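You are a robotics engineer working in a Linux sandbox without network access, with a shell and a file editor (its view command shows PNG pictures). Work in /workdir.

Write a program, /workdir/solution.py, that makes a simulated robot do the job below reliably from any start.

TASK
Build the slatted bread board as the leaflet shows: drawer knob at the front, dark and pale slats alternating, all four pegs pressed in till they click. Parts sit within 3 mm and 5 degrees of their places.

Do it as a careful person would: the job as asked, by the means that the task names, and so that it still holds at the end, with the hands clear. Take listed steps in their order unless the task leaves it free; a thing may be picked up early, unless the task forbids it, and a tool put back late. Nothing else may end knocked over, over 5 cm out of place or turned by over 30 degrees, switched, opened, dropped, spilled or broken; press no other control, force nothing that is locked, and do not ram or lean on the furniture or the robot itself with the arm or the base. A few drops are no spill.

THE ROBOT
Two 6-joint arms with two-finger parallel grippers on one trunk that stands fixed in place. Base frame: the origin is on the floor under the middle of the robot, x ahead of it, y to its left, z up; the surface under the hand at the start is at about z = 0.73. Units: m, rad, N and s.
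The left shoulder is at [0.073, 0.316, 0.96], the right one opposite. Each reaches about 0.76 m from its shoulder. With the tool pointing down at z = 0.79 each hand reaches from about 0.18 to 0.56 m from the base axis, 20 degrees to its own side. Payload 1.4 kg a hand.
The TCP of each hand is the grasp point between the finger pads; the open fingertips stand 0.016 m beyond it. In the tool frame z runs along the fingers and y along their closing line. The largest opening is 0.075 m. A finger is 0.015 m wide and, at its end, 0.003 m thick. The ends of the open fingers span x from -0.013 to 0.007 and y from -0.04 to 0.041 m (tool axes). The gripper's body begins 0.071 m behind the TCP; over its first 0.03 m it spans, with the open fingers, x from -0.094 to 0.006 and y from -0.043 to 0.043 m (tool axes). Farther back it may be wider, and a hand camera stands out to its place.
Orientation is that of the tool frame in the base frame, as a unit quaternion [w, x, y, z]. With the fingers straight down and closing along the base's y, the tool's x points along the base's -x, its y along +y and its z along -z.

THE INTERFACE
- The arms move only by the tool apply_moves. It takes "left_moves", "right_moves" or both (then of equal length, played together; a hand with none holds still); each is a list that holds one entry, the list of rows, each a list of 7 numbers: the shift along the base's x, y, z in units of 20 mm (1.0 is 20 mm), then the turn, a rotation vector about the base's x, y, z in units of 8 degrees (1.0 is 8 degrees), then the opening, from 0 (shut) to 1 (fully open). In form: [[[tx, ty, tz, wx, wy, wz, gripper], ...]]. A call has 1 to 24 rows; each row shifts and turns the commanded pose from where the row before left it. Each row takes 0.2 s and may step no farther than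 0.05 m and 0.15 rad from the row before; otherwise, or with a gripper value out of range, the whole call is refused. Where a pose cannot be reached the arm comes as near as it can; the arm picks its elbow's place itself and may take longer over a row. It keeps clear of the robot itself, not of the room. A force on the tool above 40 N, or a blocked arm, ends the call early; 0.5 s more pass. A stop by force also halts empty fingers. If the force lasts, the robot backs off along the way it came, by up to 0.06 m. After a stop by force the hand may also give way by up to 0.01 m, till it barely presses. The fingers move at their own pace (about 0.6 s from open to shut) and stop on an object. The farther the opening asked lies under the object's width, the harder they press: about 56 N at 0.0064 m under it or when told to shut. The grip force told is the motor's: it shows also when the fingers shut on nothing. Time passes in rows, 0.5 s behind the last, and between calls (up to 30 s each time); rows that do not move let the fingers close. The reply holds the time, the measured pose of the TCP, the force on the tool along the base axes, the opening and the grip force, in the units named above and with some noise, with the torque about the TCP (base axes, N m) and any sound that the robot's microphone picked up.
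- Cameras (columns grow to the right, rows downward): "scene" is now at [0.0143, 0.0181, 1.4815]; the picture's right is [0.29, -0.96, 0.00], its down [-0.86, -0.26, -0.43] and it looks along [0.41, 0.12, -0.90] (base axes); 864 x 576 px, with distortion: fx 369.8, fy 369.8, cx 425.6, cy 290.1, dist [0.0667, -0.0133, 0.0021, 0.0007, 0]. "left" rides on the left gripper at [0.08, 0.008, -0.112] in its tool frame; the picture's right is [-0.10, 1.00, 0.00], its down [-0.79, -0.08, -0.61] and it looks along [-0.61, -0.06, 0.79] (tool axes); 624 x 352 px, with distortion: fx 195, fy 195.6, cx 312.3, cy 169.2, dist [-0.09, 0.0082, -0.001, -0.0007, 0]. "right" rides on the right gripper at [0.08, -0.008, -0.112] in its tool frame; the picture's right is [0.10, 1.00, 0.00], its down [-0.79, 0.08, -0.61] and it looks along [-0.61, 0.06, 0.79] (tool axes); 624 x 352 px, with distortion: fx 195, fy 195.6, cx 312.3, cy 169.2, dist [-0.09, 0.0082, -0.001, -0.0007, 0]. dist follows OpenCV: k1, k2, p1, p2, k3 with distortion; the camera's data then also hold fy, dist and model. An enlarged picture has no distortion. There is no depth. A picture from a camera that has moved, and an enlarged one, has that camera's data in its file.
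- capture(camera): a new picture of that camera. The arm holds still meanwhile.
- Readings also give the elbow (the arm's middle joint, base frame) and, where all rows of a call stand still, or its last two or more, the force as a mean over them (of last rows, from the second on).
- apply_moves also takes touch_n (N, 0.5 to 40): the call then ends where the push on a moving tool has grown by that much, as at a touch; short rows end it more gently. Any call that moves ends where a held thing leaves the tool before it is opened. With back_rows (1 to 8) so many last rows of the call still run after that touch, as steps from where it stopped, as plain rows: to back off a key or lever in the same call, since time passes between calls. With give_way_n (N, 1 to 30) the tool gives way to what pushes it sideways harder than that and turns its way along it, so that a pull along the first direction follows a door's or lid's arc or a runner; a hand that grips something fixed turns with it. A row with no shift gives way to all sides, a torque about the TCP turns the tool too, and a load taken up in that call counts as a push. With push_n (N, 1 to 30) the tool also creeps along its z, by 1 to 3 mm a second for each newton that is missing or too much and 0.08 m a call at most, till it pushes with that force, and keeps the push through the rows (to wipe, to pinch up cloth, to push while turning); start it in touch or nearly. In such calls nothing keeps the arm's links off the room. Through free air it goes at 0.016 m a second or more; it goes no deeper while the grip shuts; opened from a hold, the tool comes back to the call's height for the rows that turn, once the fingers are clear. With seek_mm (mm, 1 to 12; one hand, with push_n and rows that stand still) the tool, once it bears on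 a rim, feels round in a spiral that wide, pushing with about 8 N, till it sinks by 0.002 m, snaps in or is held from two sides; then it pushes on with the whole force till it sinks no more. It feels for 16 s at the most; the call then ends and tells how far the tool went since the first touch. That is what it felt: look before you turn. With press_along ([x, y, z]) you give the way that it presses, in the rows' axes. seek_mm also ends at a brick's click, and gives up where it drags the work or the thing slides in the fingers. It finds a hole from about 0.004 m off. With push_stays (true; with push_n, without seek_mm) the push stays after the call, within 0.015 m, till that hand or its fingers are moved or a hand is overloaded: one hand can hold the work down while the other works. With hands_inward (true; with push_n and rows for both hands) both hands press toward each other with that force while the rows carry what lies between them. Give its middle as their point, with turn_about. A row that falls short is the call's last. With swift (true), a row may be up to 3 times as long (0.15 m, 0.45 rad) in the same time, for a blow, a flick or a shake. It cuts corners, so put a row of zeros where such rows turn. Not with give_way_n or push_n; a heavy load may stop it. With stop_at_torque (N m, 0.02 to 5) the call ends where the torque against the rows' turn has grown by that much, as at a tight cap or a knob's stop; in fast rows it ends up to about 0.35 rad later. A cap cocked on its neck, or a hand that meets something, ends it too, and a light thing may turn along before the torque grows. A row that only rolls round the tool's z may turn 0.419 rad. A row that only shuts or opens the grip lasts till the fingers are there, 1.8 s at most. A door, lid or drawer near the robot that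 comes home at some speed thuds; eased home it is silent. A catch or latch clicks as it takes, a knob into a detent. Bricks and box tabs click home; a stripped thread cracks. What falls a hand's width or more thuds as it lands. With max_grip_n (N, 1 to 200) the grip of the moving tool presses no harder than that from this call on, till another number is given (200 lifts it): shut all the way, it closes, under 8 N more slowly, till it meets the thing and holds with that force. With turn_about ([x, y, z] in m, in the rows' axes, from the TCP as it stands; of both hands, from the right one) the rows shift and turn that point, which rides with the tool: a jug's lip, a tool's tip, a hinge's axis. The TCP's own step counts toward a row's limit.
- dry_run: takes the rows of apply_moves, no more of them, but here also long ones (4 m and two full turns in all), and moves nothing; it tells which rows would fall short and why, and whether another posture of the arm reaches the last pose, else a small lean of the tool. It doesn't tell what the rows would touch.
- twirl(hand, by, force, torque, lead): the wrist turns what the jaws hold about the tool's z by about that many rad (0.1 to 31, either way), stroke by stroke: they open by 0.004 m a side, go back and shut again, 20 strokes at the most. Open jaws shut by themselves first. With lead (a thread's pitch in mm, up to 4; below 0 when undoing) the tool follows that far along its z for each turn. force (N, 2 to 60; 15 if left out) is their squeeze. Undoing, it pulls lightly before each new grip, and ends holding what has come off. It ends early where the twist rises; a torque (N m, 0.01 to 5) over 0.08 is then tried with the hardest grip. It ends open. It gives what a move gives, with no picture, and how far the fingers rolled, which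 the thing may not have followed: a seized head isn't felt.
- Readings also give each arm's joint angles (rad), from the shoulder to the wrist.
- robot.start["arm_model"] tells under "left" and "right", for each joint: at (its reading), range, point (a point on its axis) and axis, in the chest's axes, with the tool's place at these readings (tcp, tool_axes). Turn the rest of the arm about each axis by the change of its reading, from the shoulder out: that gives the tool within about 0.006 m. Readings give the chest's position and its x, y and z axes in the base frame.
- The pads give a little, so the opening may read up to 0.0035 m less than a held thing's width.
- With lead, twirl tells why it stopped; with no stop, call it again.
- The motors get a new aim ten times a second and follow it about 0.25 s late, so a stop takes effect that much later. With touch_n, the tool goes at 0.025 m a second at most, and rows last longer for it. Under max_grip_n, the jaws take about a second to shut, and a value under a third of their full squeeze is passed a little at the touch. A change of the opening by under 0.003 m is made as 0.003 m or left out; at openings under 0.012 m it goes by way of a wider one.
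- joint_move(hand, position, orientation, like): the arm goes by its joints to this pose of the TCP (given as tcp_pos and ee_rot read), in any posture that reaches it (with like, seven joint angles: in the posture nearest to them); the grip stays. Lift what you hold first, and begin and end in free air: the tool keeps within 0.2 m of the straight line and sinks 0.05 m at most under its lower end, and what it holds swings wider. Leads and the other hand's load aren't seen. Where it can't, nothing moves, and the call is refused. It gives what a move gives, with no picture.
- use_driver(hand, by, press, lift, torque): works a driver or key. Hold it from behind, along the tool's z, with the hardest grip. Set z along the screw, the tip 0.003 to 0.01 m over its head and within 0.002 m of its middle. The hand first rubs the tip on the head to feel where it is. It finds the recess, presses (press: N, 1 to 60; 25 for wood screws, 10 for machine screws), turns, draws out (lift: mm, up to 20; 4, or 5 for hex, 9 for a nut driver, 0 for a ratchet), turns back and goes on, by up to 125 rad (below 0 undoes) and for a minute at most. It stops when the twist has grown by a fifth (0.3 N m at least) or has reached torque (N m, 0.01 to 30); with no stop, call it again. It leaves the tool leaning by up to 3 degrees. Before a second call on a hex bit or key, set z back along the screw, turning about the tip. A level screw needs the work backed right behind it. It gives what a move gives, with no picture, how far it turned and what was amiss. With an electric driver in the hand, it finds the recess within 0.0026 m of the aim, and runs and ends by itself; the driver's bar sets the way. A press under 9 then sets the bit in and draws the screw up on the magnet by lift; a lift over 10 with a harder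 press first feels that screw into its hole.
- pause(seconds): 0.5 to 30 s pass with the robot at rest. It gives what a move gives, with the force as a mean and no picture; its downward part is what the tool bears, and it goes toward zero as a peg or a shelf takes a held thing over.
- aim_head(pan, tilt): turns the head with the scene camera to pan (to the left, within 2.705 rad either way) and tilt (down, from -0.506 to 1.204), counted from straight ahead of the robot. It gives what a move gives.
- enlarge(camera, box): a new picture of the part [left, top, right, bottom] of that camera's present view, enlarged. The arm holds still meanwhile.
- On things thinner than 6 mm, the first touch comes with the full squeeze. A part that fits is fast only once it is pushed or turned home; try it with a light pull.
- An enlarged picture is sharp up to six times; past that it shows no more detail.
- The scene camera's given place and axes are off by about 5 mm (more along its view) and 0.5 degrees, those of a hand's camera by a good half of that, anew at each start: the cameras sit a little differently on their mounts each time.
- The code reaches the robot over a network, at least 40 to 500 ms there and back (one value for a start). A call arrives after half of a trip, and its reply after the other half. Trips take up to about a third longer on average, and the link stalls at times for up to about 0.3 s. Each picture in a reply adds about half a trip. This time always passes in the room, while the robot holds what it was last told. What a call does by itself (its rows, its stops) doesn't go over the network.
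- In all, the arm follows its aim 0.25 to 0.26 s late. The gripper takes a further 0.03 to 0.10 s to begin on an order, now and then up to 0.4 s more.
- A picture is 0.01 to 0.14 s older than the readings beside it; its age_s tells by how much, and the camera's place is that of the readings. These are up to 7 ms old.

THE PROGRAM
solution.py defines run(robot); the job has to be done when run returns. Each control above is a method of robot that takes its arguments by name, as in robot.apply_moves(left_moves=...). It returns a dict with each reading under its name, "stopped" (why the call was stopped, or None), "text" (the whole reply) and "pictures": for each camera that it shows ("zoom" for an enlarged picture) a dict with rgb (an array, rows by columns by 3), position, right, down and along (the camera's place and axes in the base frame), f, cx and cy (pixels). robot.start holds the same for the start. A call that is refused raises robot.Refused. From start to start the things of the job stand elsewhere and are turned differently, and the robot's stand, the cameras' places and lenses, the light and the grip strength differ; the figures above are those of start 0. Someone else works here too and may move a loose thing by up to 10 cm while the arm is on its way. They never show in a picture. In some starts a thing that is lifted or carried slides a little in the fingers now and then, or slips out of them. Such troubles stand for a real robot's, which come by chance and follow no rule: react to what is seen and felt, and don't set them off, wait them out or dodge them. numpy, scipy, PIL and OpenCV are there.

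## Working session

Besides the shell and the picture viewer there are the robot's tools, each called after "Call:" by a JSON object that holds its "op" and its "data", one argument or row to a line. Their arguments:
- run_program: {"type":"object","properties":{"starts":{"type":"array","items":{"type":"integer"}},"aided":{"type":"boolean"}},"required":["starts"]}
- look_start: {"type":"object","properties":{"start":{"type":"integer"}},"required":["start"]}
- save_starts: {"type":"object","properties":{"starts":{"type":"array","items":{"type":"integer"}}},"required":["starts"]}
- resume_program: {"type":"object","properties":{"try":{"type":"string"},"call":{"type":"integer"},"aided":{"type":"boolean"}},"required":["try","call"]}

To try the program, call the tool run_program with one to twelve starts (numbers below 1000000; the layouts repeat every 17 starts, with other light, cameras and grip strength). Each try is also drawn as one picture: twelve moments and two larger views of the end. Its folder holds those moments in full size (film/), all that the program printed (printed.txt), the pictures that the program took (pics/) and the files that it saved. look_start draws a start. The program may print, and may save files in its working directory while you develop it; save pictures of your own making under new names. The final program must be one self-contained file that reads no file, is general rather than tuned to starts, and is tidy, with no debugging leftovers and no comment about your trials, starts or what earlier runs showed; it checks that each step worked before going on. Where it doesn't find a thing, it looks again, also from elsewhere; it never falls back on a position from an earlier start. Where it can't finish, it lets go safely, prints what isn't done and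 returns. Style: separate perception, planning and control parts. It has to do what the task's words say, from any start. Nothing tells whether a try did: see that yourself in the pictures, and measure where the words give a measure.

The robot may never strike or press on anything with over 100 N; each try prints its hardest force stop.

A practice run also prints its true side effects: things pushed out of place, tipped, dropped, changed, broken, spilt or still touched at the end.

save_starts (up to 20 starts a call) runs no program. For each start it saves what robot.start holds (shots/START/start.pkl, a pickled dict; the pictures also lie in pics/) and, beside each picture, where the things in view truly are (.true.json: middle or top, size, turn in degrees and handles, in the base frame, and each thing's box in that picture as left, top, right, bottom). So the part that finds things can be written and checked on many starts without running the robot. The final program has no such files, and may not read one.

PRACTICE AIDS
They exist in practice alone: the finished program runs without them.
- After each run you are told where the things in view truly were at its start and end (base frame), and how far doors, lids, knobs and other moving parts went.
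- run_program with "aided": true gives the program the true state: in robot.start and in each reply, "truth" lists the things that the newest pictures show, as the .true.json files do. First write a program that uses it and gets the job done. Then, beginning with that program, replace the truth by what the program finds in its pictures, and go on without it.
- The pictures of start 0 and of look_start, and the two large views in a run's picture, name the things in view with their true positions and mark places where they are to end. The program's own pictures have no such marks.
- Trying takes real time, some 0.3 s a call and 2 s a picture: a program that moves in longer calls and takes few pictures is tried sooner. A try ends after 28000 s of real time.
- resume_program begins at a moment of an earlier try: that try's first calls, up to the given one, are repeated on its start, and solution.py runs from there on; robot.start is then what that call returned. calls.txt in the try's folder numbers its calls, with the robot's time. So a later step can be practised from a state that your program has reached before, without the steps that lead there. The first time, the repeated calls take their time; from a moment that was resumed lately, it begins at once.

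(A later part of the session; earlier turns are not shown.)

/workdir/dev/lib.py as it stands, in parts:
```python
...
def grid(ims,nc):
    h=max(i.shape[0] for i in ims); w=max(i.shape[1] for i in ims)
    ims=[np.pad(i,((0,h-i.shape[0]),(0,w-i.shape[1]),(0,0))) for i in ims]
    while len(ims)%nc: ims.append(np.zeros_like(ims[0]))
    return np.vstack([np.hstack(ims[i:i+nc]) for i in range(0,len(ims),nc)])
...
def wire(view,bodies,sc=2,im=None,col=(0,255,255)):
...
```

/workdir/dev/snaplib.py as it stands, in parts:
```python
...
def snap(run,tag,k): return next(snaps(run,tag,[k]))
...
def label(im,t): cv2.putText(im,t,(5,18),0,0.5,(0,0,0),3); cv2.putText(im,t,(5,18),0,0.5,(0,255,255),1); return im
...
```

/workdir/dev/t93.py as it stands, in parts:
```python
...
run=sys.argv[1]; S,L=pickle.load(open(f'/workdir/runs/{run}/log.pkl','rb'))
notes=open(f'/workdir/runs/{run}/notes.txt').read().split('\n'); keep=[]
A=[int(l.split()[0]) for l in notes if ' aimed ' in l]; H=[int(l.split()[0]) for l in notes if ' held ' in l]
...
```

```bash
cd /workdir/runs; grep -H "SETBACK\|STOP\|REACH\|SLIDE\|gone\|found" 015_*/notes.txt | sed 's/015_start//; s/\/notes.txt//' | cut -c1-150; echo; tail -42 015_start74/notes.txt | cut -c1-170
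```

```text
68:19 31 SETBACK a rail has been moved
68:26 39 gone rail [  0. 596.] 0 [359.7  -7.8 755. ]
68:26 39 found rail [357.  -38.2 755. ] -92.74 [ 0.   0.  57.3]
69:281 411 SETBACK a part isn't in its place
69:309 462 SETBACK a part isn't in its place
69:596 898 STOP stopped in row 5 (left hand): the force on the tool changed by as much as was asked; the c
69:636 958 SETBACK a part isn't in its place
69:690 1028 STOP stopped in row 2 (left hand): the force on the tool passed its limit at 43 N (the readings
69:690 1028 SETBACK stopped in row 2 (left hand): the force on the tool passed its limit at 43 N (the readings are from after the stop); the commanded
69:710 1053 gone peg [ 0.3 63. ] 0 [279.8 261.4 769. ]
69:710 1053 found peg [267.7 210.9 736.4] -178.30 [  0.2 -57.1   4.7]
73:19 36 SETBACK the rail isn't where it was
73:26 43 gone rail [  0. 498.] 1 [ 387.4 -169.   755. ]
73:26 43 found rail [ 389.9 -197.1  755. ] -88.24 [ 0.   0.  57.3]
73:38 76 STOP stopped in row 5 (right hand): the force on the tool changed by as much as was asked; the 
74:118 175 STOP stopped in row 17 (left hand): the held thing left the tool; the commanded pose is now the
74:118 175 SETBACK the back slipped out of the fingers
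74:124 179 gone back [  0.3 202. ] 0 [458.6 201.8 843.2]
74:124 179 found back [447.7 227.8 778.9] 75.69 [  2.  -18.6  54.2]
74:126 187 SETBACK a back has been moved
74:135 199 SETBACK the back isn't where it was
74:144 211 SETBACK the back isn't where it was
76:175 242 SETBACK the drawer has shifted in the fingers
76:182 255 STOP stopped in row 5 (right hand): the force on the tool changed by as much as was asked; the 
76:198 279 STOP stopped in row 4 (right hand): the held thing left the tool; the commanded pose is now the
76:198 279 SETBACK the drawer slipped out of the fingers
76:205 286 gone drawer [  0. 511.] 0 [ 344.2 -118.2  827. ]
76:205 286 found drawer [ 336.9 -161.9  755. ] -90.01 [-0.  -0.  57.3]
79:204 328 STOP stopped in row 1 (left hand): the held thing left the tool; the commanded pose is now the 
79:204 328 SETBACK the dark slipped out of the fingers
79:211 334 gone dark [  0. 154.] 0 [257.8 317.9 800.6]
79:211 334 found dark [260.1 316.9 752. ] -0.67 [ 0.  -0.  57.3]
81:64 93 STOP stopped in row 7 (right hand): the held thing left the tool; the commanded pose is now the
81:64 93 SETBACK the rail slipped out of the fingers
81:71 99 gone rail [  0. 550.] 0 [ 405.4 -163.1  785.9]
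81:71 99 found rail [ 417.3 -215.3  755. ] -108.69 [ 0.   0.  57.3]
81:205 303 SETBACK something holds the right hand back
81:212 314 STOP stopped in row 5 (right hand): the force on the tool changed by as much as was asked; the 
81:428 660 STOP stopped in row 6 (right hand): the held thing left the tool; the commanded pose is now the
81:428 660 SETBACK the keeper slipped out of the fingers
81:435 667 gone keeper [  0.3 263. ] 0 [ 580.6 -326.6  791. ]
81:435 667 found keeper [ 577.8 -334.4  752.4] 164.12 [-9.6 -2.6 56.4]
83:184 280 SETBACK a part isn't in its place
83:188 280 SLIDE drawer [ 0.4 -1.6 -0.  -0.   0.   0.4]
83:532 824 STOP stopped in row 5 (left hand): the force on the tool changed by as much as was asked; the c
84:42 69 SETBACK the rail isn't where it was
84:49 76 gone rail [  0. 509.] 1 [328.7 -47.  755. ]
84:49 76 found rail [ 339.2 -109.8  755. ] -82.92 [-0.   0.  57.3]

95 139 slid [  -5.7 -100.2   -0.1    0.     0.    -0.2] [ 1.6 -2.8  0.1] [6.8 8.8 1.1] [ 6.7 -1.3  1.7]
96 140 slid [ -7.3 -95.2  -0.1   0.    0.   -1. ] [-6.5  3.1  0.4] [-7.2 -9.  -1.4] [ 5.3 -0.7  0.3]
97 142 slid [ -7.8 -90.   -0.1   0.    0.   -1.4] [-7.7  3.4  0.5] [-7.8 -8.6 -2.2] [ 4.9 -0.7 -0.3]
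98 143 slid [ -7.9 -80.3  -0.1   0.    0.   -1.8] [ 6.2 -2.6 -0.3] [ 8.  28.1 -1.8] [-0.9  2.1  0.4]
99 144 slid [ -6.5 -69.6  -0.1   0.    0.   -1.7] [ 9.3 -5.6 -0.8] [15.2 36.9 -1.5] [ 6.3 -0.5  2.1]
100 145 slid [ -4.4 -56.4  -0.1   0.    0.   -1.7] [ 3.3 -3.   0.1] [ 8.2 20.8 -2.6] [3.3 1.1 1.5]
101 146 slid [ -3.2 -42.4  -0.1   0.    0.   -1.2] [-4.6  2.6  0.7] [-5.  -0.7 -3.5] [ 6.  -0.8  0.6]
102 147 slid [ -2.2 -30.6  -0.1   0.    0.   -1.4] [-26.8  14.7   3. ] [-35.3 -58.1  -6.2] [ 6.3 -1.3  1.3]
103 148 slid [ -0.1 -16.9  -0.1   0.    0.   -0.9] [-4.   0.3 -1.7] [ 0.6  0.9 -3.5] [ 6.9 -1.8 -1.1]
104 150 slid [ 0.1 -4.9 -0.1  0.   0.  -0.2] [-3.4  0.3  1.6] [ 1.4  3.  -3.2] [ 6.2 -1.5  1.6]
109 157 try 0.09
109 157 try 0.74
109 157 board 0.74 [ 1.1  3.8 -0.   0.  -0.   1.3] [ -4.6 -93.    1.2]
109 157 check rail 0.75 [ 0.  -0.1  0.1]
109 157 check rail 0.71 [-0.7 -0.1 -0.7]
109 157 MOVE back rail left 6.84 -15 False w 16.00 p 10.00
111 163 seen back 0.77 0.79 [ 1.7 -0.4  0.  -0.   0.  -0.1]
113 165 seen back 0.62 0.59 [-0.1  0.4  0.  -0.   0.   0.2]
115 168 shut 15.10 [ 0.1  0.5 -0.8 -0.1 -0.1  0.1]
117 169 held 0.90 [30] [-0.8 -0.2  0.3  1.2  0.2  0.1]
118 175 STOP stopped in row 17 (left hand): the held thing left the tool; the commanded pose is now the
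118 175 SETBACK the back slipped out of the fingers
124 179 try 0.75
124 179 try 0.75
124 179 board 0.75 [-0.3  0.1  0.   0.  -0.  -0. ] [-0.3  0.1 -0. ]
124 179 gone back [  0.3 202. ] 0 [458.6 201.8 843.2]
124 179 found back [447.7 227.8 778.9] 75.69 [  2.  -18.6  54.2]
124 179 MOVE back rail left 2.21 0 False w 16.00 p 20.00
126 187 seen back 0.48 0.48 [ 2.3  0.8 -4.8  0.1 -1.1  0.2]
126 187 SETBACK a back has been moved
133 194 try 0.76
133 194 try 0.76
133 194 board 0.76 [ 0. -0.  0.  0. -0. -0.] [ 0. -0. -0.]
133 194 MOVE back rail left 2.63 0 False w 16.00 p 10.00
135 199 seen back 0.36 0.38 [ 1.5  1.6 -4.   1.  -0.1  0.5]
135 199 SETBACK the back isn't where it was
142 205 try 0.75
142 205 try 0.75
142 205 board 0.75 [-0. -0.  0.  0. -0. -0.] [-0. -0. -0.]
142 205 MOVE back rail left 2.92 0 False w 16.00 p 20.00
144 211 seen back 0.21 0.21 [ 1.4  0.1 -3.8  0.3  0.4  0.4]
144 211 SETBACK the back isn't where it was
```

```bash
cd /workdir/dev; cat snap.py snaplib.py t61.py pics.py; (for s in 74 69; do nohup python3 snap.py 015_start$s > ../tmp/snap$s.txt 2>&1 & done); sleep 45; cat ../tmp/snap74.txt
```

```text
# snapshots of the whole job just before chosen methods of a logged run (replayed with the run's own code)
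import os,sys,pickle,copy,types
os.environ.setdefault('OMP_NUM_THREADS','1'); os.environ.setdefault('OPENBLAS_NUM_THREADS','1')
run=sys.argv[1]
src=open(f'/workdir/runs/{run}/solution.py').read()
body,tail=src.split('# ======================= development only')
lib=types.ModuleType('lib'); sys.modules['lib']=lib
exec(compile(body,'run','exec'),lib.__dict__)
for line in tail.split('\n'):
    if line.startswith(('PATIENCE','del STEPS')): exec(line,lib.__dict__)
class Stop(BaseException): pass
class Replay:
    Refused=KeyError
    def __init__(s): s.start,s.L=pickle.load(open(f'/workdir/runs/{run}/log.pkl','rb')); s.k=0
    def __getattr__(s,name):
        if name.startswith('__'): raise AttributeError(name)
        def call(**kw):
            if s.k>=len(s.L): raise Stop()
            n,_,r=s.L[s.k]; s.k+=1
            if n!=name: print('diverged at',s.k,n,name); raise Stop()
            return r
        return call
    def __deepcopy__(s,memo): return None
lib.Shape.__deepcopy__=lambda s,memo:s
def view_copy(s,memo):
    v=lib.View.__new__(lib.View); v.__dict__.update(s.__dict__); v.frame=copy.deepcopy(s.frame,memo); v.image=None; return v
lib.View.__deepcopy__=view_copy
def hand_copy(s,memo):
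    v=lib.Hand.__new__(lib.Hand); memo[id(s)]=v
    for k,x in s.__dict__.items(): v.__dict__[k]=x if k=='lens' else None if k in('robot','reply') else copy.deepcopy(x,memo)
    return v
lib.Hand.__deepcopy__=hand_copy
r=Replay(); job=lib.Job(r); out=[]
def hook(cls,name):
    f=getattr(cls,name)
    def g(self,*a,**k):
        e=job.eyes
        out.append((r.k,name,copy.deepcopy(dict(table=job.table,hands=job.hands,tiles=e.tiles,scene=e.scene,done=job.done,checked=job.checked,args=a,kw=k,view=getattr(job,'last',None)))))
        return f(self,*a,**k)
    setattr(cls,name,g)
pic=lib.Hand.picture
def picture(s,*a,**k): job.last=pic(s,*a,**k); return job.last
lib.Hand.picture=picture
for cls,names in ((lib.Eyes,'find_part find_load find_depth survey follow_board mind_neighbours'),(lib.Planner,'goal_for move_for route'),(lib.Skills,'way_in pass_gate is_below grip let_go')):
    for n in names.split():
        if hasattr(cls,n): hook(cls,n)
try:
    if not job.work(): job.give_up()
except Stop: pass
pickle.dump(out,open(f'/workdir/snaps/{run}.pkl','wb')); print(run,len(out),r.k,len(r.L))
from lib import *
import lib,copy,functools
Shape.__deepcopy__=lambda s,memo:s
class Old:
    def __new__(cls,*a): o=object.__new__(cls); o.t=a; return o
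class U(pickle.Unpickler):
    def find_class(s,m,n):
        if m=='lib': return lib.__dict__.get(n,Old)
        return super().find_class(m,n)
def lit(v):
    if isinstance(v,(list,tuple)): return [lit(x) for x in v]
    if isinstance(v,View) and v.image is None: v.image=cv2.GaussianBlur(v.rgb.astype(np.float32),(0,0),0.7)
    return v
class Snap: pass
def snaps(run,tag=None,calls=None):
    for k,name,d in U(open(f'/workdir/snaps/{run}.pkl','rb')).load():
        if (tag and name not in tag.split()) or (calls and k not in calls): continue
        s=Snap(); s.__dict__.update(d); s.k,s.tag,s.run=k,name,run
        for v in [s.view,*s.args,*s.tiles]: lit(v)
        for b in s.table.bodies:
            if b.kind in SHAPES: b.shape=SHAPES[b.kind]
        s.eyes=Eyes(None,s.hands,s.table); s.eyes.tiles,s.eyes.scene=s.tiles,s.scene
        s.planner=Planner(s.hands,s.table); s.skills=Skills(s.hands,s.table,s.eyes,s.planner)
        yield s
def snap(run,tag,k): return next(snaps(run,tag,[k]))
def say(*w): print('  ',*[np.round(x,2) if isinstance(x,(float,np.ndarray,tuple)) else x for x in w])
def label(im,t): cv2.putText(im,t,(5,18),0,0.5,(0,0,0),3); cv2.putText(im,t,(5,18),0,0.5,(0,255,255),1); return im
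R10=['010_start%d'%s for s in (1,3,6,7,8,9,11,14,15,16)]
R11=['011_start%d'%s for s in (17,18,19,21,22,23,25,29,30,31,33)]
NAME={v:k for k,v in KIND.items()}
@functools.lru_cache(2)
def truths(run):
    f=f'/workdir/snaps/{run}.truth'
    if not os.path.exists(f):
        S,L=pickle.load(open(f'/workdir/runs/{run}/log.pkl','rb'))
        pickle.dump([r.get('truth',[]) for r in [S]+[x[2] for x in L]],open(f,'wb'))
    return pickle.load(open(f,'rb'))
def true_base(run,k):
    T=truths(run)
    for j in sorted(range(len(T)),key=lambda j:(j>k)*1000+abs(j-k)):
        for t in T[j]:
            if 'base' in t['name']: return t
def true_centre(s,part):
    """true centre of the like thing nearest to part, in the model's room frame (anchored on the base)"""
    B=true_base(s.run,s.k); b=s.table.base.T
    yaw=yaw_of(b); dy=(B['yaw']*DEG-yaw+np.pi/2)%np.pi-np.pi/2
    dy=0 if abs(dy)<1.2*DEG else dy
    M=flat_pose(*b[:2,3],TABLE_Z,-dy)@inverse(flat_pose(*B['centre'][:2],TABLE_Z,0))
    c=[(carry(M,t['centre']),t) for t in truths(s.run)[s.k] if t['name']==NAME[part.kind]]
    return min(c,key=lambda x:np.linalg.norm(x[0]-part.centre),default=(None,None))
def error(s,part):
    c,t=true_centre(s,part)
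    if c is None: return None
    R=part.T[:3,:3] if part.kind!='peg' else np.eye(3)
    return np.r_[(part.centre-c)@R/MM,np.degrees(np.arccos(np.clip(part.T[2,2],-1,1)))-t['tilt']]
from snaplib import *
ims=[]
for a in sys.argv[3:]:
    run,k,*tag=a.split(':'); s=next(snaps(run if '_' in run else sys.argv[1]+'_start'+run,tag[0] if tag else None,[int(k)]))
    hand=next(h for h in s.hands if s.view.frame is h.camera)
    ims.append(label(wire(s.view,s.table.bodies+hand.bodies,float(sys.argv[2])),a))
cv2.imwrite('../tmp/a.png',grid(ims,2))
# usage: pics.py run out ncols scale call1 call2 ... (nearest picture at or before that call count)
import sys,pickle,cv2,numpy as np
run,out,nc,sc=sys.argv[1],sys.argv[2],int(sys.argv[3]),float(sys.argv[4])
start,L=pickle.load(open(f'/workdir/runs/{run}/log.pkl','rb'))
ims=[]
want=[]
for a in sys.argv[5:]:
    if '-' in a: x,y=map(int,a.split('-')); want+=[k for k in range(x,min(y,len(L))+1) if L[k-1][2].get('pictures')]
    else:
        k=int(a)
        while not L[k-1][2].get('pictures'): k-=1
        want.append(k)
for k in want:
    p=list(L[k-1][2]['pictures'].values())[0]
    im=cv2.resize(p['rgb'][:,:,::-1],None,fx=sc,fy=sc,interpolation=cv2.INTER_AREA if sc<1 else cv2.INTER_CUBIC)
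    cv2.putText(im,str(k),(5,20),0,0.7,(0,255,255),2); ims.append(im)
h=max(i.shape[0] for i in ims); w=max(i.shape[1] for i in ims)
ims=[np.pad(i,((0,h-i.shape[0]),(0,w-i.shape[1]),(0,0))) for i in ims]
while len(ims)%nc: ims.append(np.zeros_like(ims[0]))
cv2.imwrite(out,np.vstack([np.hstack(ims[i:i+nc]) for i in range(0,len(ims),nc)]))
Stopped, because the back isn't where it was. Not done: back rail, drawer, dark slat 7, dark slat 5, dark slat 3, dark slat 1, pale slat 6, pale slat 4, pale slat 2, right keeper, left keeper, back right peg, back left peg, front right peg, front left peg, pressing the back right peg, pressing the back left peg, pressing the front right peg, pressing the front left peg.
015_start74 96 147 147
```

```bash
cd /workdir/dev; cat > t95.py <<'E'
from snaplib import *
s=snap('015_start74','move_for',124)
ims=[]
S,L=pickle.load(open('/workdir/runs/015_start74/log.pkl','rb'))
print([t for t in L[123][2]['truth'] if 'back' in t['name']])
for t in s.tiles[2:3]: ims.append(label(wire(t,s.table.bodies,1),'124'))
for k in (126,135,144):
    s=snap('015_start74','find_part',k); h=s.args[0]
    ims.append(label(wire(s.view,s.table.bodies+h.bodies,1),str(k)))
cv2.imwrite('../tmp/a.png',grid(ims,2))
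E
python3 t95.py; cat ../src/25_find.py
```

```text
[{'name': 'back rail', 'centre': [0.47, 0.243, 0.755], 'size': [0.151, 0.016, 0.034], 'yaw': -7.0, 'tilt': 0, 'foot_top_z': [0.738, 0.772]}]
# ---------------------------------------------------------------------------
# Perception: finding the parts in the scene camera's pictures
# ---------------------------------------------------------------------------

def hues(rgb):
    """Log brightness, red against blue, and green against both."""
    log = np.log(np.asarray(rgb, np.float32) + 8)
    r, g, b = log[..., 0], log[..., 1], log[..., 2]
    return np.stack([(r + g + b) / 3, r - b, g - (r + b) / 2], -1)


def ramp(x, low, high):
    return np.clip((x - low) / (high - low), 0, 1)


def likeness(colour, hue):
    """How like a material each pixel is; hue is taken relative to the mats' hue."""
    light, red, green = np.moveaxis(hue, -1, 0)
    plain = ramp(np.abs(green - 0.03), 0.17, 0.09)
    return {
        "mat": lambda: ramp(red, 0.25, 0.12) * ramp(light, -0.9, -0.55) * plain,
        "wood": lambda: ramp(red, 0.7, 0.88) * ramp(light, -0.9, -0.3) * plain,
        "pale": lambda: ramp(np.abs(red - 0.42), 0.22, 0.1) * ramp(light, 0.05, 0.45) * plain,
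        "dark": lambda: (ramp(red, 0.28, 0.42) * ramp(light, -0.05, -0.25)
                         * ramp(np.abs(green + 0.1), 0.15, 0.07)),
        "green": lambda: ramp(green, 0.12, 0.2),
        "red": lambda: ramp(green, -0.2, -0.3) * ramp(red, 0.7, 0.95),
    }[colour]()


class PlanView:
    """Pictures of one camera, laid flat onto level planes over the table."""

    CELL = 2 * MM

    def __init__(self, views, low, high):
        self.views, self.low = views, np.array(low, float)
        self.eye = views[0].frame.T[:3, 3]
        xs, ys = (np.arange(a, b, self.CELL) for a, b in zip(low, high))
        self.xy = np.stack(np.meshgrid(xs, ys, indexing="ij"), -1)
        hue = self.hue(TABLE_Z)
        lit = hue[hue[..., 0] > 4.3]
        self.mat_hue = np.median(lit[lit[:, 1] < np.percentile(lit[:, 1], 3) + 0.1], axis=0)

    def hue(self, z):
        points = np.dstack([self.xy, np.full(self.xy.shape[:2], z)])
        rgb = np.zeros(points.shape, np.float32)
        for view in self.views:
            rgb = np.where(view.shows(points, 0)[..., None], view.sample(view.project(points)[0]), rgb)
        return hues(rgb)

    def map(self, colour, z, known):
        """Likeness to a colour on the plane at z, without what the known bodies explain."""
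        mask = np.zeros(self.xy.shape[:2], np.uint8)
        for body in known:
            for corners in body.shape.pieces:
                rays = carry(body.T, corners) - self.eye
                flat = self.eye[:2] + rays[:, :2] * (z - self.eye[2]) / np.minimum(rays[:, 2:], -0.05)
                cells = np.rint((flat - self.low) / self.CELL).astype(np.int32)[:, ::-1]
                cv2.fillConvexPoly(mask, cv2.convexHull(cells.copy()), 1)
        free = cv2.dilate(mask, np.ones((3, 3))) == 0
        return (likeness(colour, self.hue(z) - self.mat_hue) * free).astype(np.float32)

    def matches(self, picture, inside, size, yaws, count):
        """The best places (x, y, yaw) of a figure; inside(x, y, margin) draws it in mm."""
        steps = np.arange(-size, size + 1, self.CELL / MM)
        x, y = np.meshgrid(steps, steps, indexing="ij")
        best, best_yaw = np.full(picture.shape, -1.0), np.zeros(picture.shape)
        for yaw in yaws:
            u, v = x * np.cos(yaw) + y * np.sin(yaw), y * np.cos(yaw) - x * np.sin(yaw)
            core, rim = inside(u, v, 0), inside(u, v, 9) & ~inside(u, v, 2)
            kernel = (core / core.sum() - 0.8 * rim / rim.sum()).astype(np.float32)
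            score = cv2.filter2D(picture, -1, kernel, borderType=cv2.BORDER_CONSTANT)
            best_yaw[score > best] = yaw
            best = np.maximum(best, score)
        found = []
        for _ in range(count):
            cell = np.unravel_index(best.argmax(), best.shape)
            if best[cell] < 0.15:
                break
            middle, yaw = self.xy[cell], best_yaw[cell]
            found.append((*middle, yaw))
            dx, dy = np.moveaxis((self.xy - middle) / MM, -1, 0)
            best[inside(dx * np.cos(yaw) + dy * np.sin(yaw),
                        dy * np.cos(yaw) - dx * np.sin(yaw), 3)] = -1
        return found


def rectangle(half_x, half_y, middle_y=0):
    return lambda x, y, m: (np.abs(x) <= half_x + m) & (np.abs(y - middle_y) <= half_y + m)


def disc(radius):
    return lambda x, y, m: np.hypot(x, y) <= radius + m


def peg_figure(x, y, margin):
    """A lying peg, seen about its middle, with the head toward +y."""
    return rectangle(4, 31)(x, y, margin) | rectangle(8, 6, 25)(x, y, margin)


def lying_peg(x, y, z, yaw):
    """The pose of a peg that lies on its head's rim and its tip, given its middle."""
    return (flat_pose(x, y, z + 6.3 * MM, yaw) @ turn(x=-85.3 * DEG)
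            @ pose((0, 0, -PEG_LENGTH / 2 * MM)))


Figure = namedtuple("Figure", "colour inside middle height yaws quarters")
ANY_YAW = range(0, 180, 3)
FIGURES = {
    "mat": Figure("mat", rectangle(165, 160), 0, MAT_HEIGHT, range(-30, 31, 3), (0,)),
    "base": Figure("wood", rectangle(100, 110), 0, BASE_TOP, ANY_YAW, (0, 1, 2, 3)),
    "drawer": Figure("green", rectangle(74, 103), -11, 16, ANY_YAW, (0, 2)),
    "rail": Figure("wood", rectangle(12, 110), 0, 28, ANY_YAW, (0, 2)),
    "back": Figure("wood", rectangle(8, 75), 0, 26, ANY_YAW, (0,)),
    "keeper": Figure("dark", rectangle(12, 110), 0, 7, ANY_YAW, (0,)),
    "dark": Figure("dark", rectangle(6, 94), 0, 9, ANY_YAW, (0,)),
    "pale": Figure("pale", rectangle(6, 94), 0, 12, ANY_YAW, (0,)),
    "full holder": Figure("red", disc(9), 0, 54, (0,), (0,)),
    "holder": Figure("pale", disc(10), 0, 28, (0,), (0,)),
    "peg": Figure("red", peg_figure, 0, 6, range(0, 360, 10), (0, 2)),
}
KIT = {"base": 1, "drawer": 1, "rail": 2, "back": 1, "keeper": 2, "dark": 4, "pale": 3, "peg": 4}
TIPPED = {"rail": (0, 90, -90), "back": (0, 90)}
RACKED, RACK_Z = ("keeper", "dark", "pale"), TABLE_Z + 16 * MM


def on_rack(body):
    return body.kind in RACKED and abs(body.T[2, 3] - RACK_Z) < 2 * MM


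def leeway(body, shift, angle):
    """The spread of a body's pose if it may only slide and turn on what it rests on."""
    if body.kind == "peg" and abs(body.T[2, 2]) < 0.5:
        return spread((shift, 0.2, shift), (0.3, 3 * angle, 0.01))
    if body.kind in ROUND:
        angle = 0.01
    upward = np.abs(body.T[2, :3]) > 0.7
    return spread(np.where(upward, 0.05, shift), np.where(upward, angle, 0.02))


def footprint_has(body, xy, margin=0.0):
    low, high = body.shape.bounds
    local = (np.asarray(xy)[..., :2] - body.T[:2, 3]) @ body.T[:2, :2]
    return ((local > low[:2] - margin) & (local < high[:2] + margin)).all(-1)


def ground_z(bodies, xy):
    """The height of the table, mat or base at a place."""
    tops = [b.corners[:8, 2].max() for b in bodies
            if b.kind in ("mat", "base") and footprint_has(b, xy)]
    return max(tops + [TABLE_Z])


def heights(bodies, xy):
    """The height of the highest thing at each of some places."""
    above = np.r_[xy.mean(0), TABLE_Z + 50]
    rays = np.c_[xy, np.full(len(xy), TABLE_Z)] - above
    return above[2] + cast(above, rays, bodies)[0] * rays[:, 2]


def resting(bodies, kind, x, y, yaw, roll=0.0):
    """The pose in which a part, rolled about its length, comes to lie on what is there."""
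    corners = carry(turn(y=roll), SHAPES[kind].corners)
    low, high = corners.min(0), corners.max(0)
    across, along = np.meshgrid(np.linspace(-0.45, 0.45, 3) * (high - low)[0],
                                np.linspace(-0.49, 0.49, 61) * (high - low)[1])
    xy = np.c_[across.ravel(), along.ravel()] @ rotation(UP * yaw)[:2, :2].T + (x, y)
    under = heights(bodies, xy).reshape(along.shape).max(1)
    slopes = np.linspace(-0.4, 0.4, 161)
    levels = (under - slopes[:, None] * along[:, 0]).max(1)
    k = np.argmin(levels + 1e-3 * np.abs(slopes))
    return (flat_pose(x, y, levels[k], yaw) @ turn(x=np.arctan(slopes[k]))
            @ pose((-(low[0] + high[0]) / 2, -(low[1] + high[1]) / 2, -low[2])) @ turn(y=roll))


class Finder:
    """Proposes poses from colour and keeps those that the edges bear out."""

    def __init__(self, plan, bodies, racks=(), decoys=()):
        self.plan, self.bodies, self.racks, self.decoys = plan, bodies, list(racks), list(decoys)

    def find(self, kind, count, least=0.55):
        """Adds up to count more bodies of a kind; gives the new ones."""
        if count <= 0:
            return []
        figure = FIGURES[kind]
        explained = [b for b in self.bodies if b.kind not in ("mat", "robot")
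                     and (b.kind != "base" or figure.colour == "wood")]
        explained += self.decoys + self.racks * (figure.colour == "pale")
        plane = TABLE_Z + (figure.height + (0 if kind in ("mat", "base") else MAT_HEIGHT)) * MM
        picture = self.plan.map(figure.colour, plane, explained)
        size = int(np.linalg.norm(np.ptp(SHAPES[kind].corners, axis=0)) / MM / 4) * 2 + 14
        yaws, found = np.array(figure.yaws) * DEG, []
        for x, y, yaw in self.plan.matches(picture, figure.inside, size, yaws, 2 * count + 3):
            found += self.try_poses(kind, self.guesses(kind, plane, x, y, yaw), least)
            if len(found) == count:
                break
        return found

    def find_near(self, lost, least=0.6):
        """Looks round the place where a part was last known to be."""
        kind, (x, y, _), yaw = lost.kind, lost.centre, yaw_of(lost.T)
        if kind == "peg":
            return []
        under = self.bodies + self.racks
        for step in (0, 1):
            poses = []
            for across, along, swing in itertools.product(range(-step, step + 1), repeat=3):
                xy = (x, y) + rotation(UP * yaw)[:2, :2] @ (across * 16 * MM, along * 16 * MM)
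                poses += [resting(under, kind, *xy, yaw + swing * 8 * DEG, roll * DEG)
                          for roll in TIPPED.get(kind, (0,))]
            found = self.try_poses(kind, poses + [lost.T], least + 0.12 * (1 - step))
            if found:
                return found
        return []

    def try_poses(self, kind, poses, least):
        """Adds a body at the pose that is borne out best, if that is good enough."""
        trials = [Body(kind, T) for T in poses]
        if not trials:
            return []
        shares = [self.settle(body) for body in trials]
        best = np.argmax([s + 0.1 * on_rack(b) - 0.25 * (s > 0.3 and self.unsound(b))
                          for s, b in zip(shares, trials)])
        body, share = trials[best], shares[best]
        if 0.3 < share < 0.8 and kind in KIT and kind != "base":
            share = self.try_tilted(body, share)
        if share < least or self.clashes(body, self.decoys):
            return []
        self.bodies.append(body)
        return [body]

    def on_base(self, xy):
        return any(b.kind == "base" and footprint_has(b, xy, 10 * MM) for b in self.bodies)

    def guesses(self, kind, plane, x, y, yaw):
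        figure, eye = FIGURES[kind], self.plan.eye
        levels = [TABLE_Z if kind in ("mat", "base") else ground_z(self.bodies, (x, y))]
        if kind in RACKED and abs(levels[0] - TABLE_Z - MAT_HEIGHT * MM) < MM:
            levels.append(RACK_Z)
        if kind == "peg":
            levels += [TABLE_Z + z * MM for z in (RAIL_TOP, KEEPER_TOP) if self.on_base((x, y))]
        elif kind in ROUND and self.on_base((x, y)):
            return
        for z, quarter in itertools.product(levels, figure.quarters):
            xy = eye[:2] + ((x, y) - eye[:2]) * (z + figure.height * MM - eye[2]) / (plane - eye[2])
            heading = yaw + quarter * np.pi / 2
            yield (lying_peg(*xy, z, heading) if kind == "peg"
                   else flat_pose(*xy, z, heading) @ pose((0, -figure.middle * MM, 0)))
        if kind in TIPPED or kind == "drawer" or (kind in RACKED and self.racks):
            for quarter, roll in itertools.product(figure.quarters, TIPPED.get(kind, (0,)) if self.racks else (0,)):
                xy = x, y
                for _ in range(3):
                    T = resting(self.bodies + self.racks, kind, *xy, yaw + quarter * np.pi / 2, roll * DEG)
                    z = T[2, 3] + figure.height * MM
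                    xy = eye[:2] + ((x, y) - eye[:2]) * (z - eye[2]) / (plane - eye[2])
                yield T

    def fit(self, body, freedom):
        return Fit(self.plan.views, self.bodies + [body], {body: freedom}, [body])

    def settle(self, body):
        """Fits a body from a rough pose; gives the share of its edges that is borne out."""
        fit = self.fit(body, leeway(body, 5, 2)).search(14 * MM, 600)
        share, count = fit.refine(5 * MM, 3 * MM, 1.9 * MM).support()
        return share if count > 15 else 0.0

    def unsound(self, body):
        """Whether a part would hover over, or reach into, what is under it."""
        if body.kind not in KIT or body.kind in ("base", "peg") or (on_rack(body) and not self.racks):
            return False
        T, under = body.T, [b for b in self.bodies + self.racks if b is not body]
        poses = (resting(under, body.kind, *body.centre[:2] + aside, np.arctan2(-T[0, 1], T[1, 1]),
                         np.arctan2(-T[2, 0], T[2, 2]))
                 for aside in np.array([(0, 0), (4, 4), (4, -4), (-4, 4), (-4, -4)]) * MM)
        return all(np.abs(body.corners - carry(P, body.shape.corners))[:, 2].max() > 4 * MM for P in poses)

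    def try_tilted(self, body, share):
        """A part may rest with one end on something."""
        fit = self.fit(body, spread(4, (2.5, 2.5, 0.01) if body.kind == "peg" else (2.5, 1.5, 2)))
        tilted = fit.refine(6 * MM, 4 * MM, 3 * MM, 1.9 * MM).support()[0]
        if tilted < share + (0.25 if self.unsound(body) else 0.12):
            fit.undo()
            return share
        return tilted

    def clashes(self, body, more=()):
        """Whether a body's axis runs inside another one, so that it is a double."""
        low, high = body.shape.bounds
        along = np.eye(3)[np.argmax(high - low)] * (high - low).max()
        axis = carry(body.T, (low + high) / 2 + np.linspace(-0.4, 0.4, 9)[:, None] * along)
        for other in [*self.bodies, *self.racks, *more]:
            if other.kind not in ("mat", "base", "robot", "drawer") or other.kind == body.kind:
                local = carry(inverse(other.T), axis)[:, None]
                blocks = other.shape.blocks if other.kind == "rack" else np.array([other.shape.bounds])
                if ((local > blocks[:, 0]) & (local < blocks[:, 1])).all(2).any(1).sum() > 4:
                    return True
        return False

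    def lacks(self, kind):
        """How many of a kind are still to be found; each peg has a holder."""
        return KIT.get(kind, KIT["peg"]) - sum(b.kind == kind for b in self.bodies)

    def restore(self, body):
        if not self.clashes(body):
            self.bodies.append(body)

    def find_kit(self):
        """Looks for every part that isn't known."""
        for kind in list(KIT)[1:-1]:
            self.find(kind, self.lacks(kind))
        if self.lacks("peg"):
            empty = [b for b in self.bodies if b.kind == "holder" and not self.has_peg(b)]
            self.bodies[:] = [b for b in self.bodies if b not in empty]
            for full in self.find("full holder", self.lacks("peg"), 0.6):
                self.bodies.remove(full)
                self.bodies += [Body("holder", full.T), Body("peg", full.T)]
            for holder in empty:
                if self.lacks("holder"):
                    self.restore(holder)
            self.find("holder", self.lacks("holder"))
            self.find("peg", self.lacks("peg"))

    def has_peg(self, holder):
        return any(b.kind == "peg" and np.linalg.norm(b.T[:3, 3] - holder.T[:3, 3]) < 5 * MM
                   for b in self.bodies)
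```

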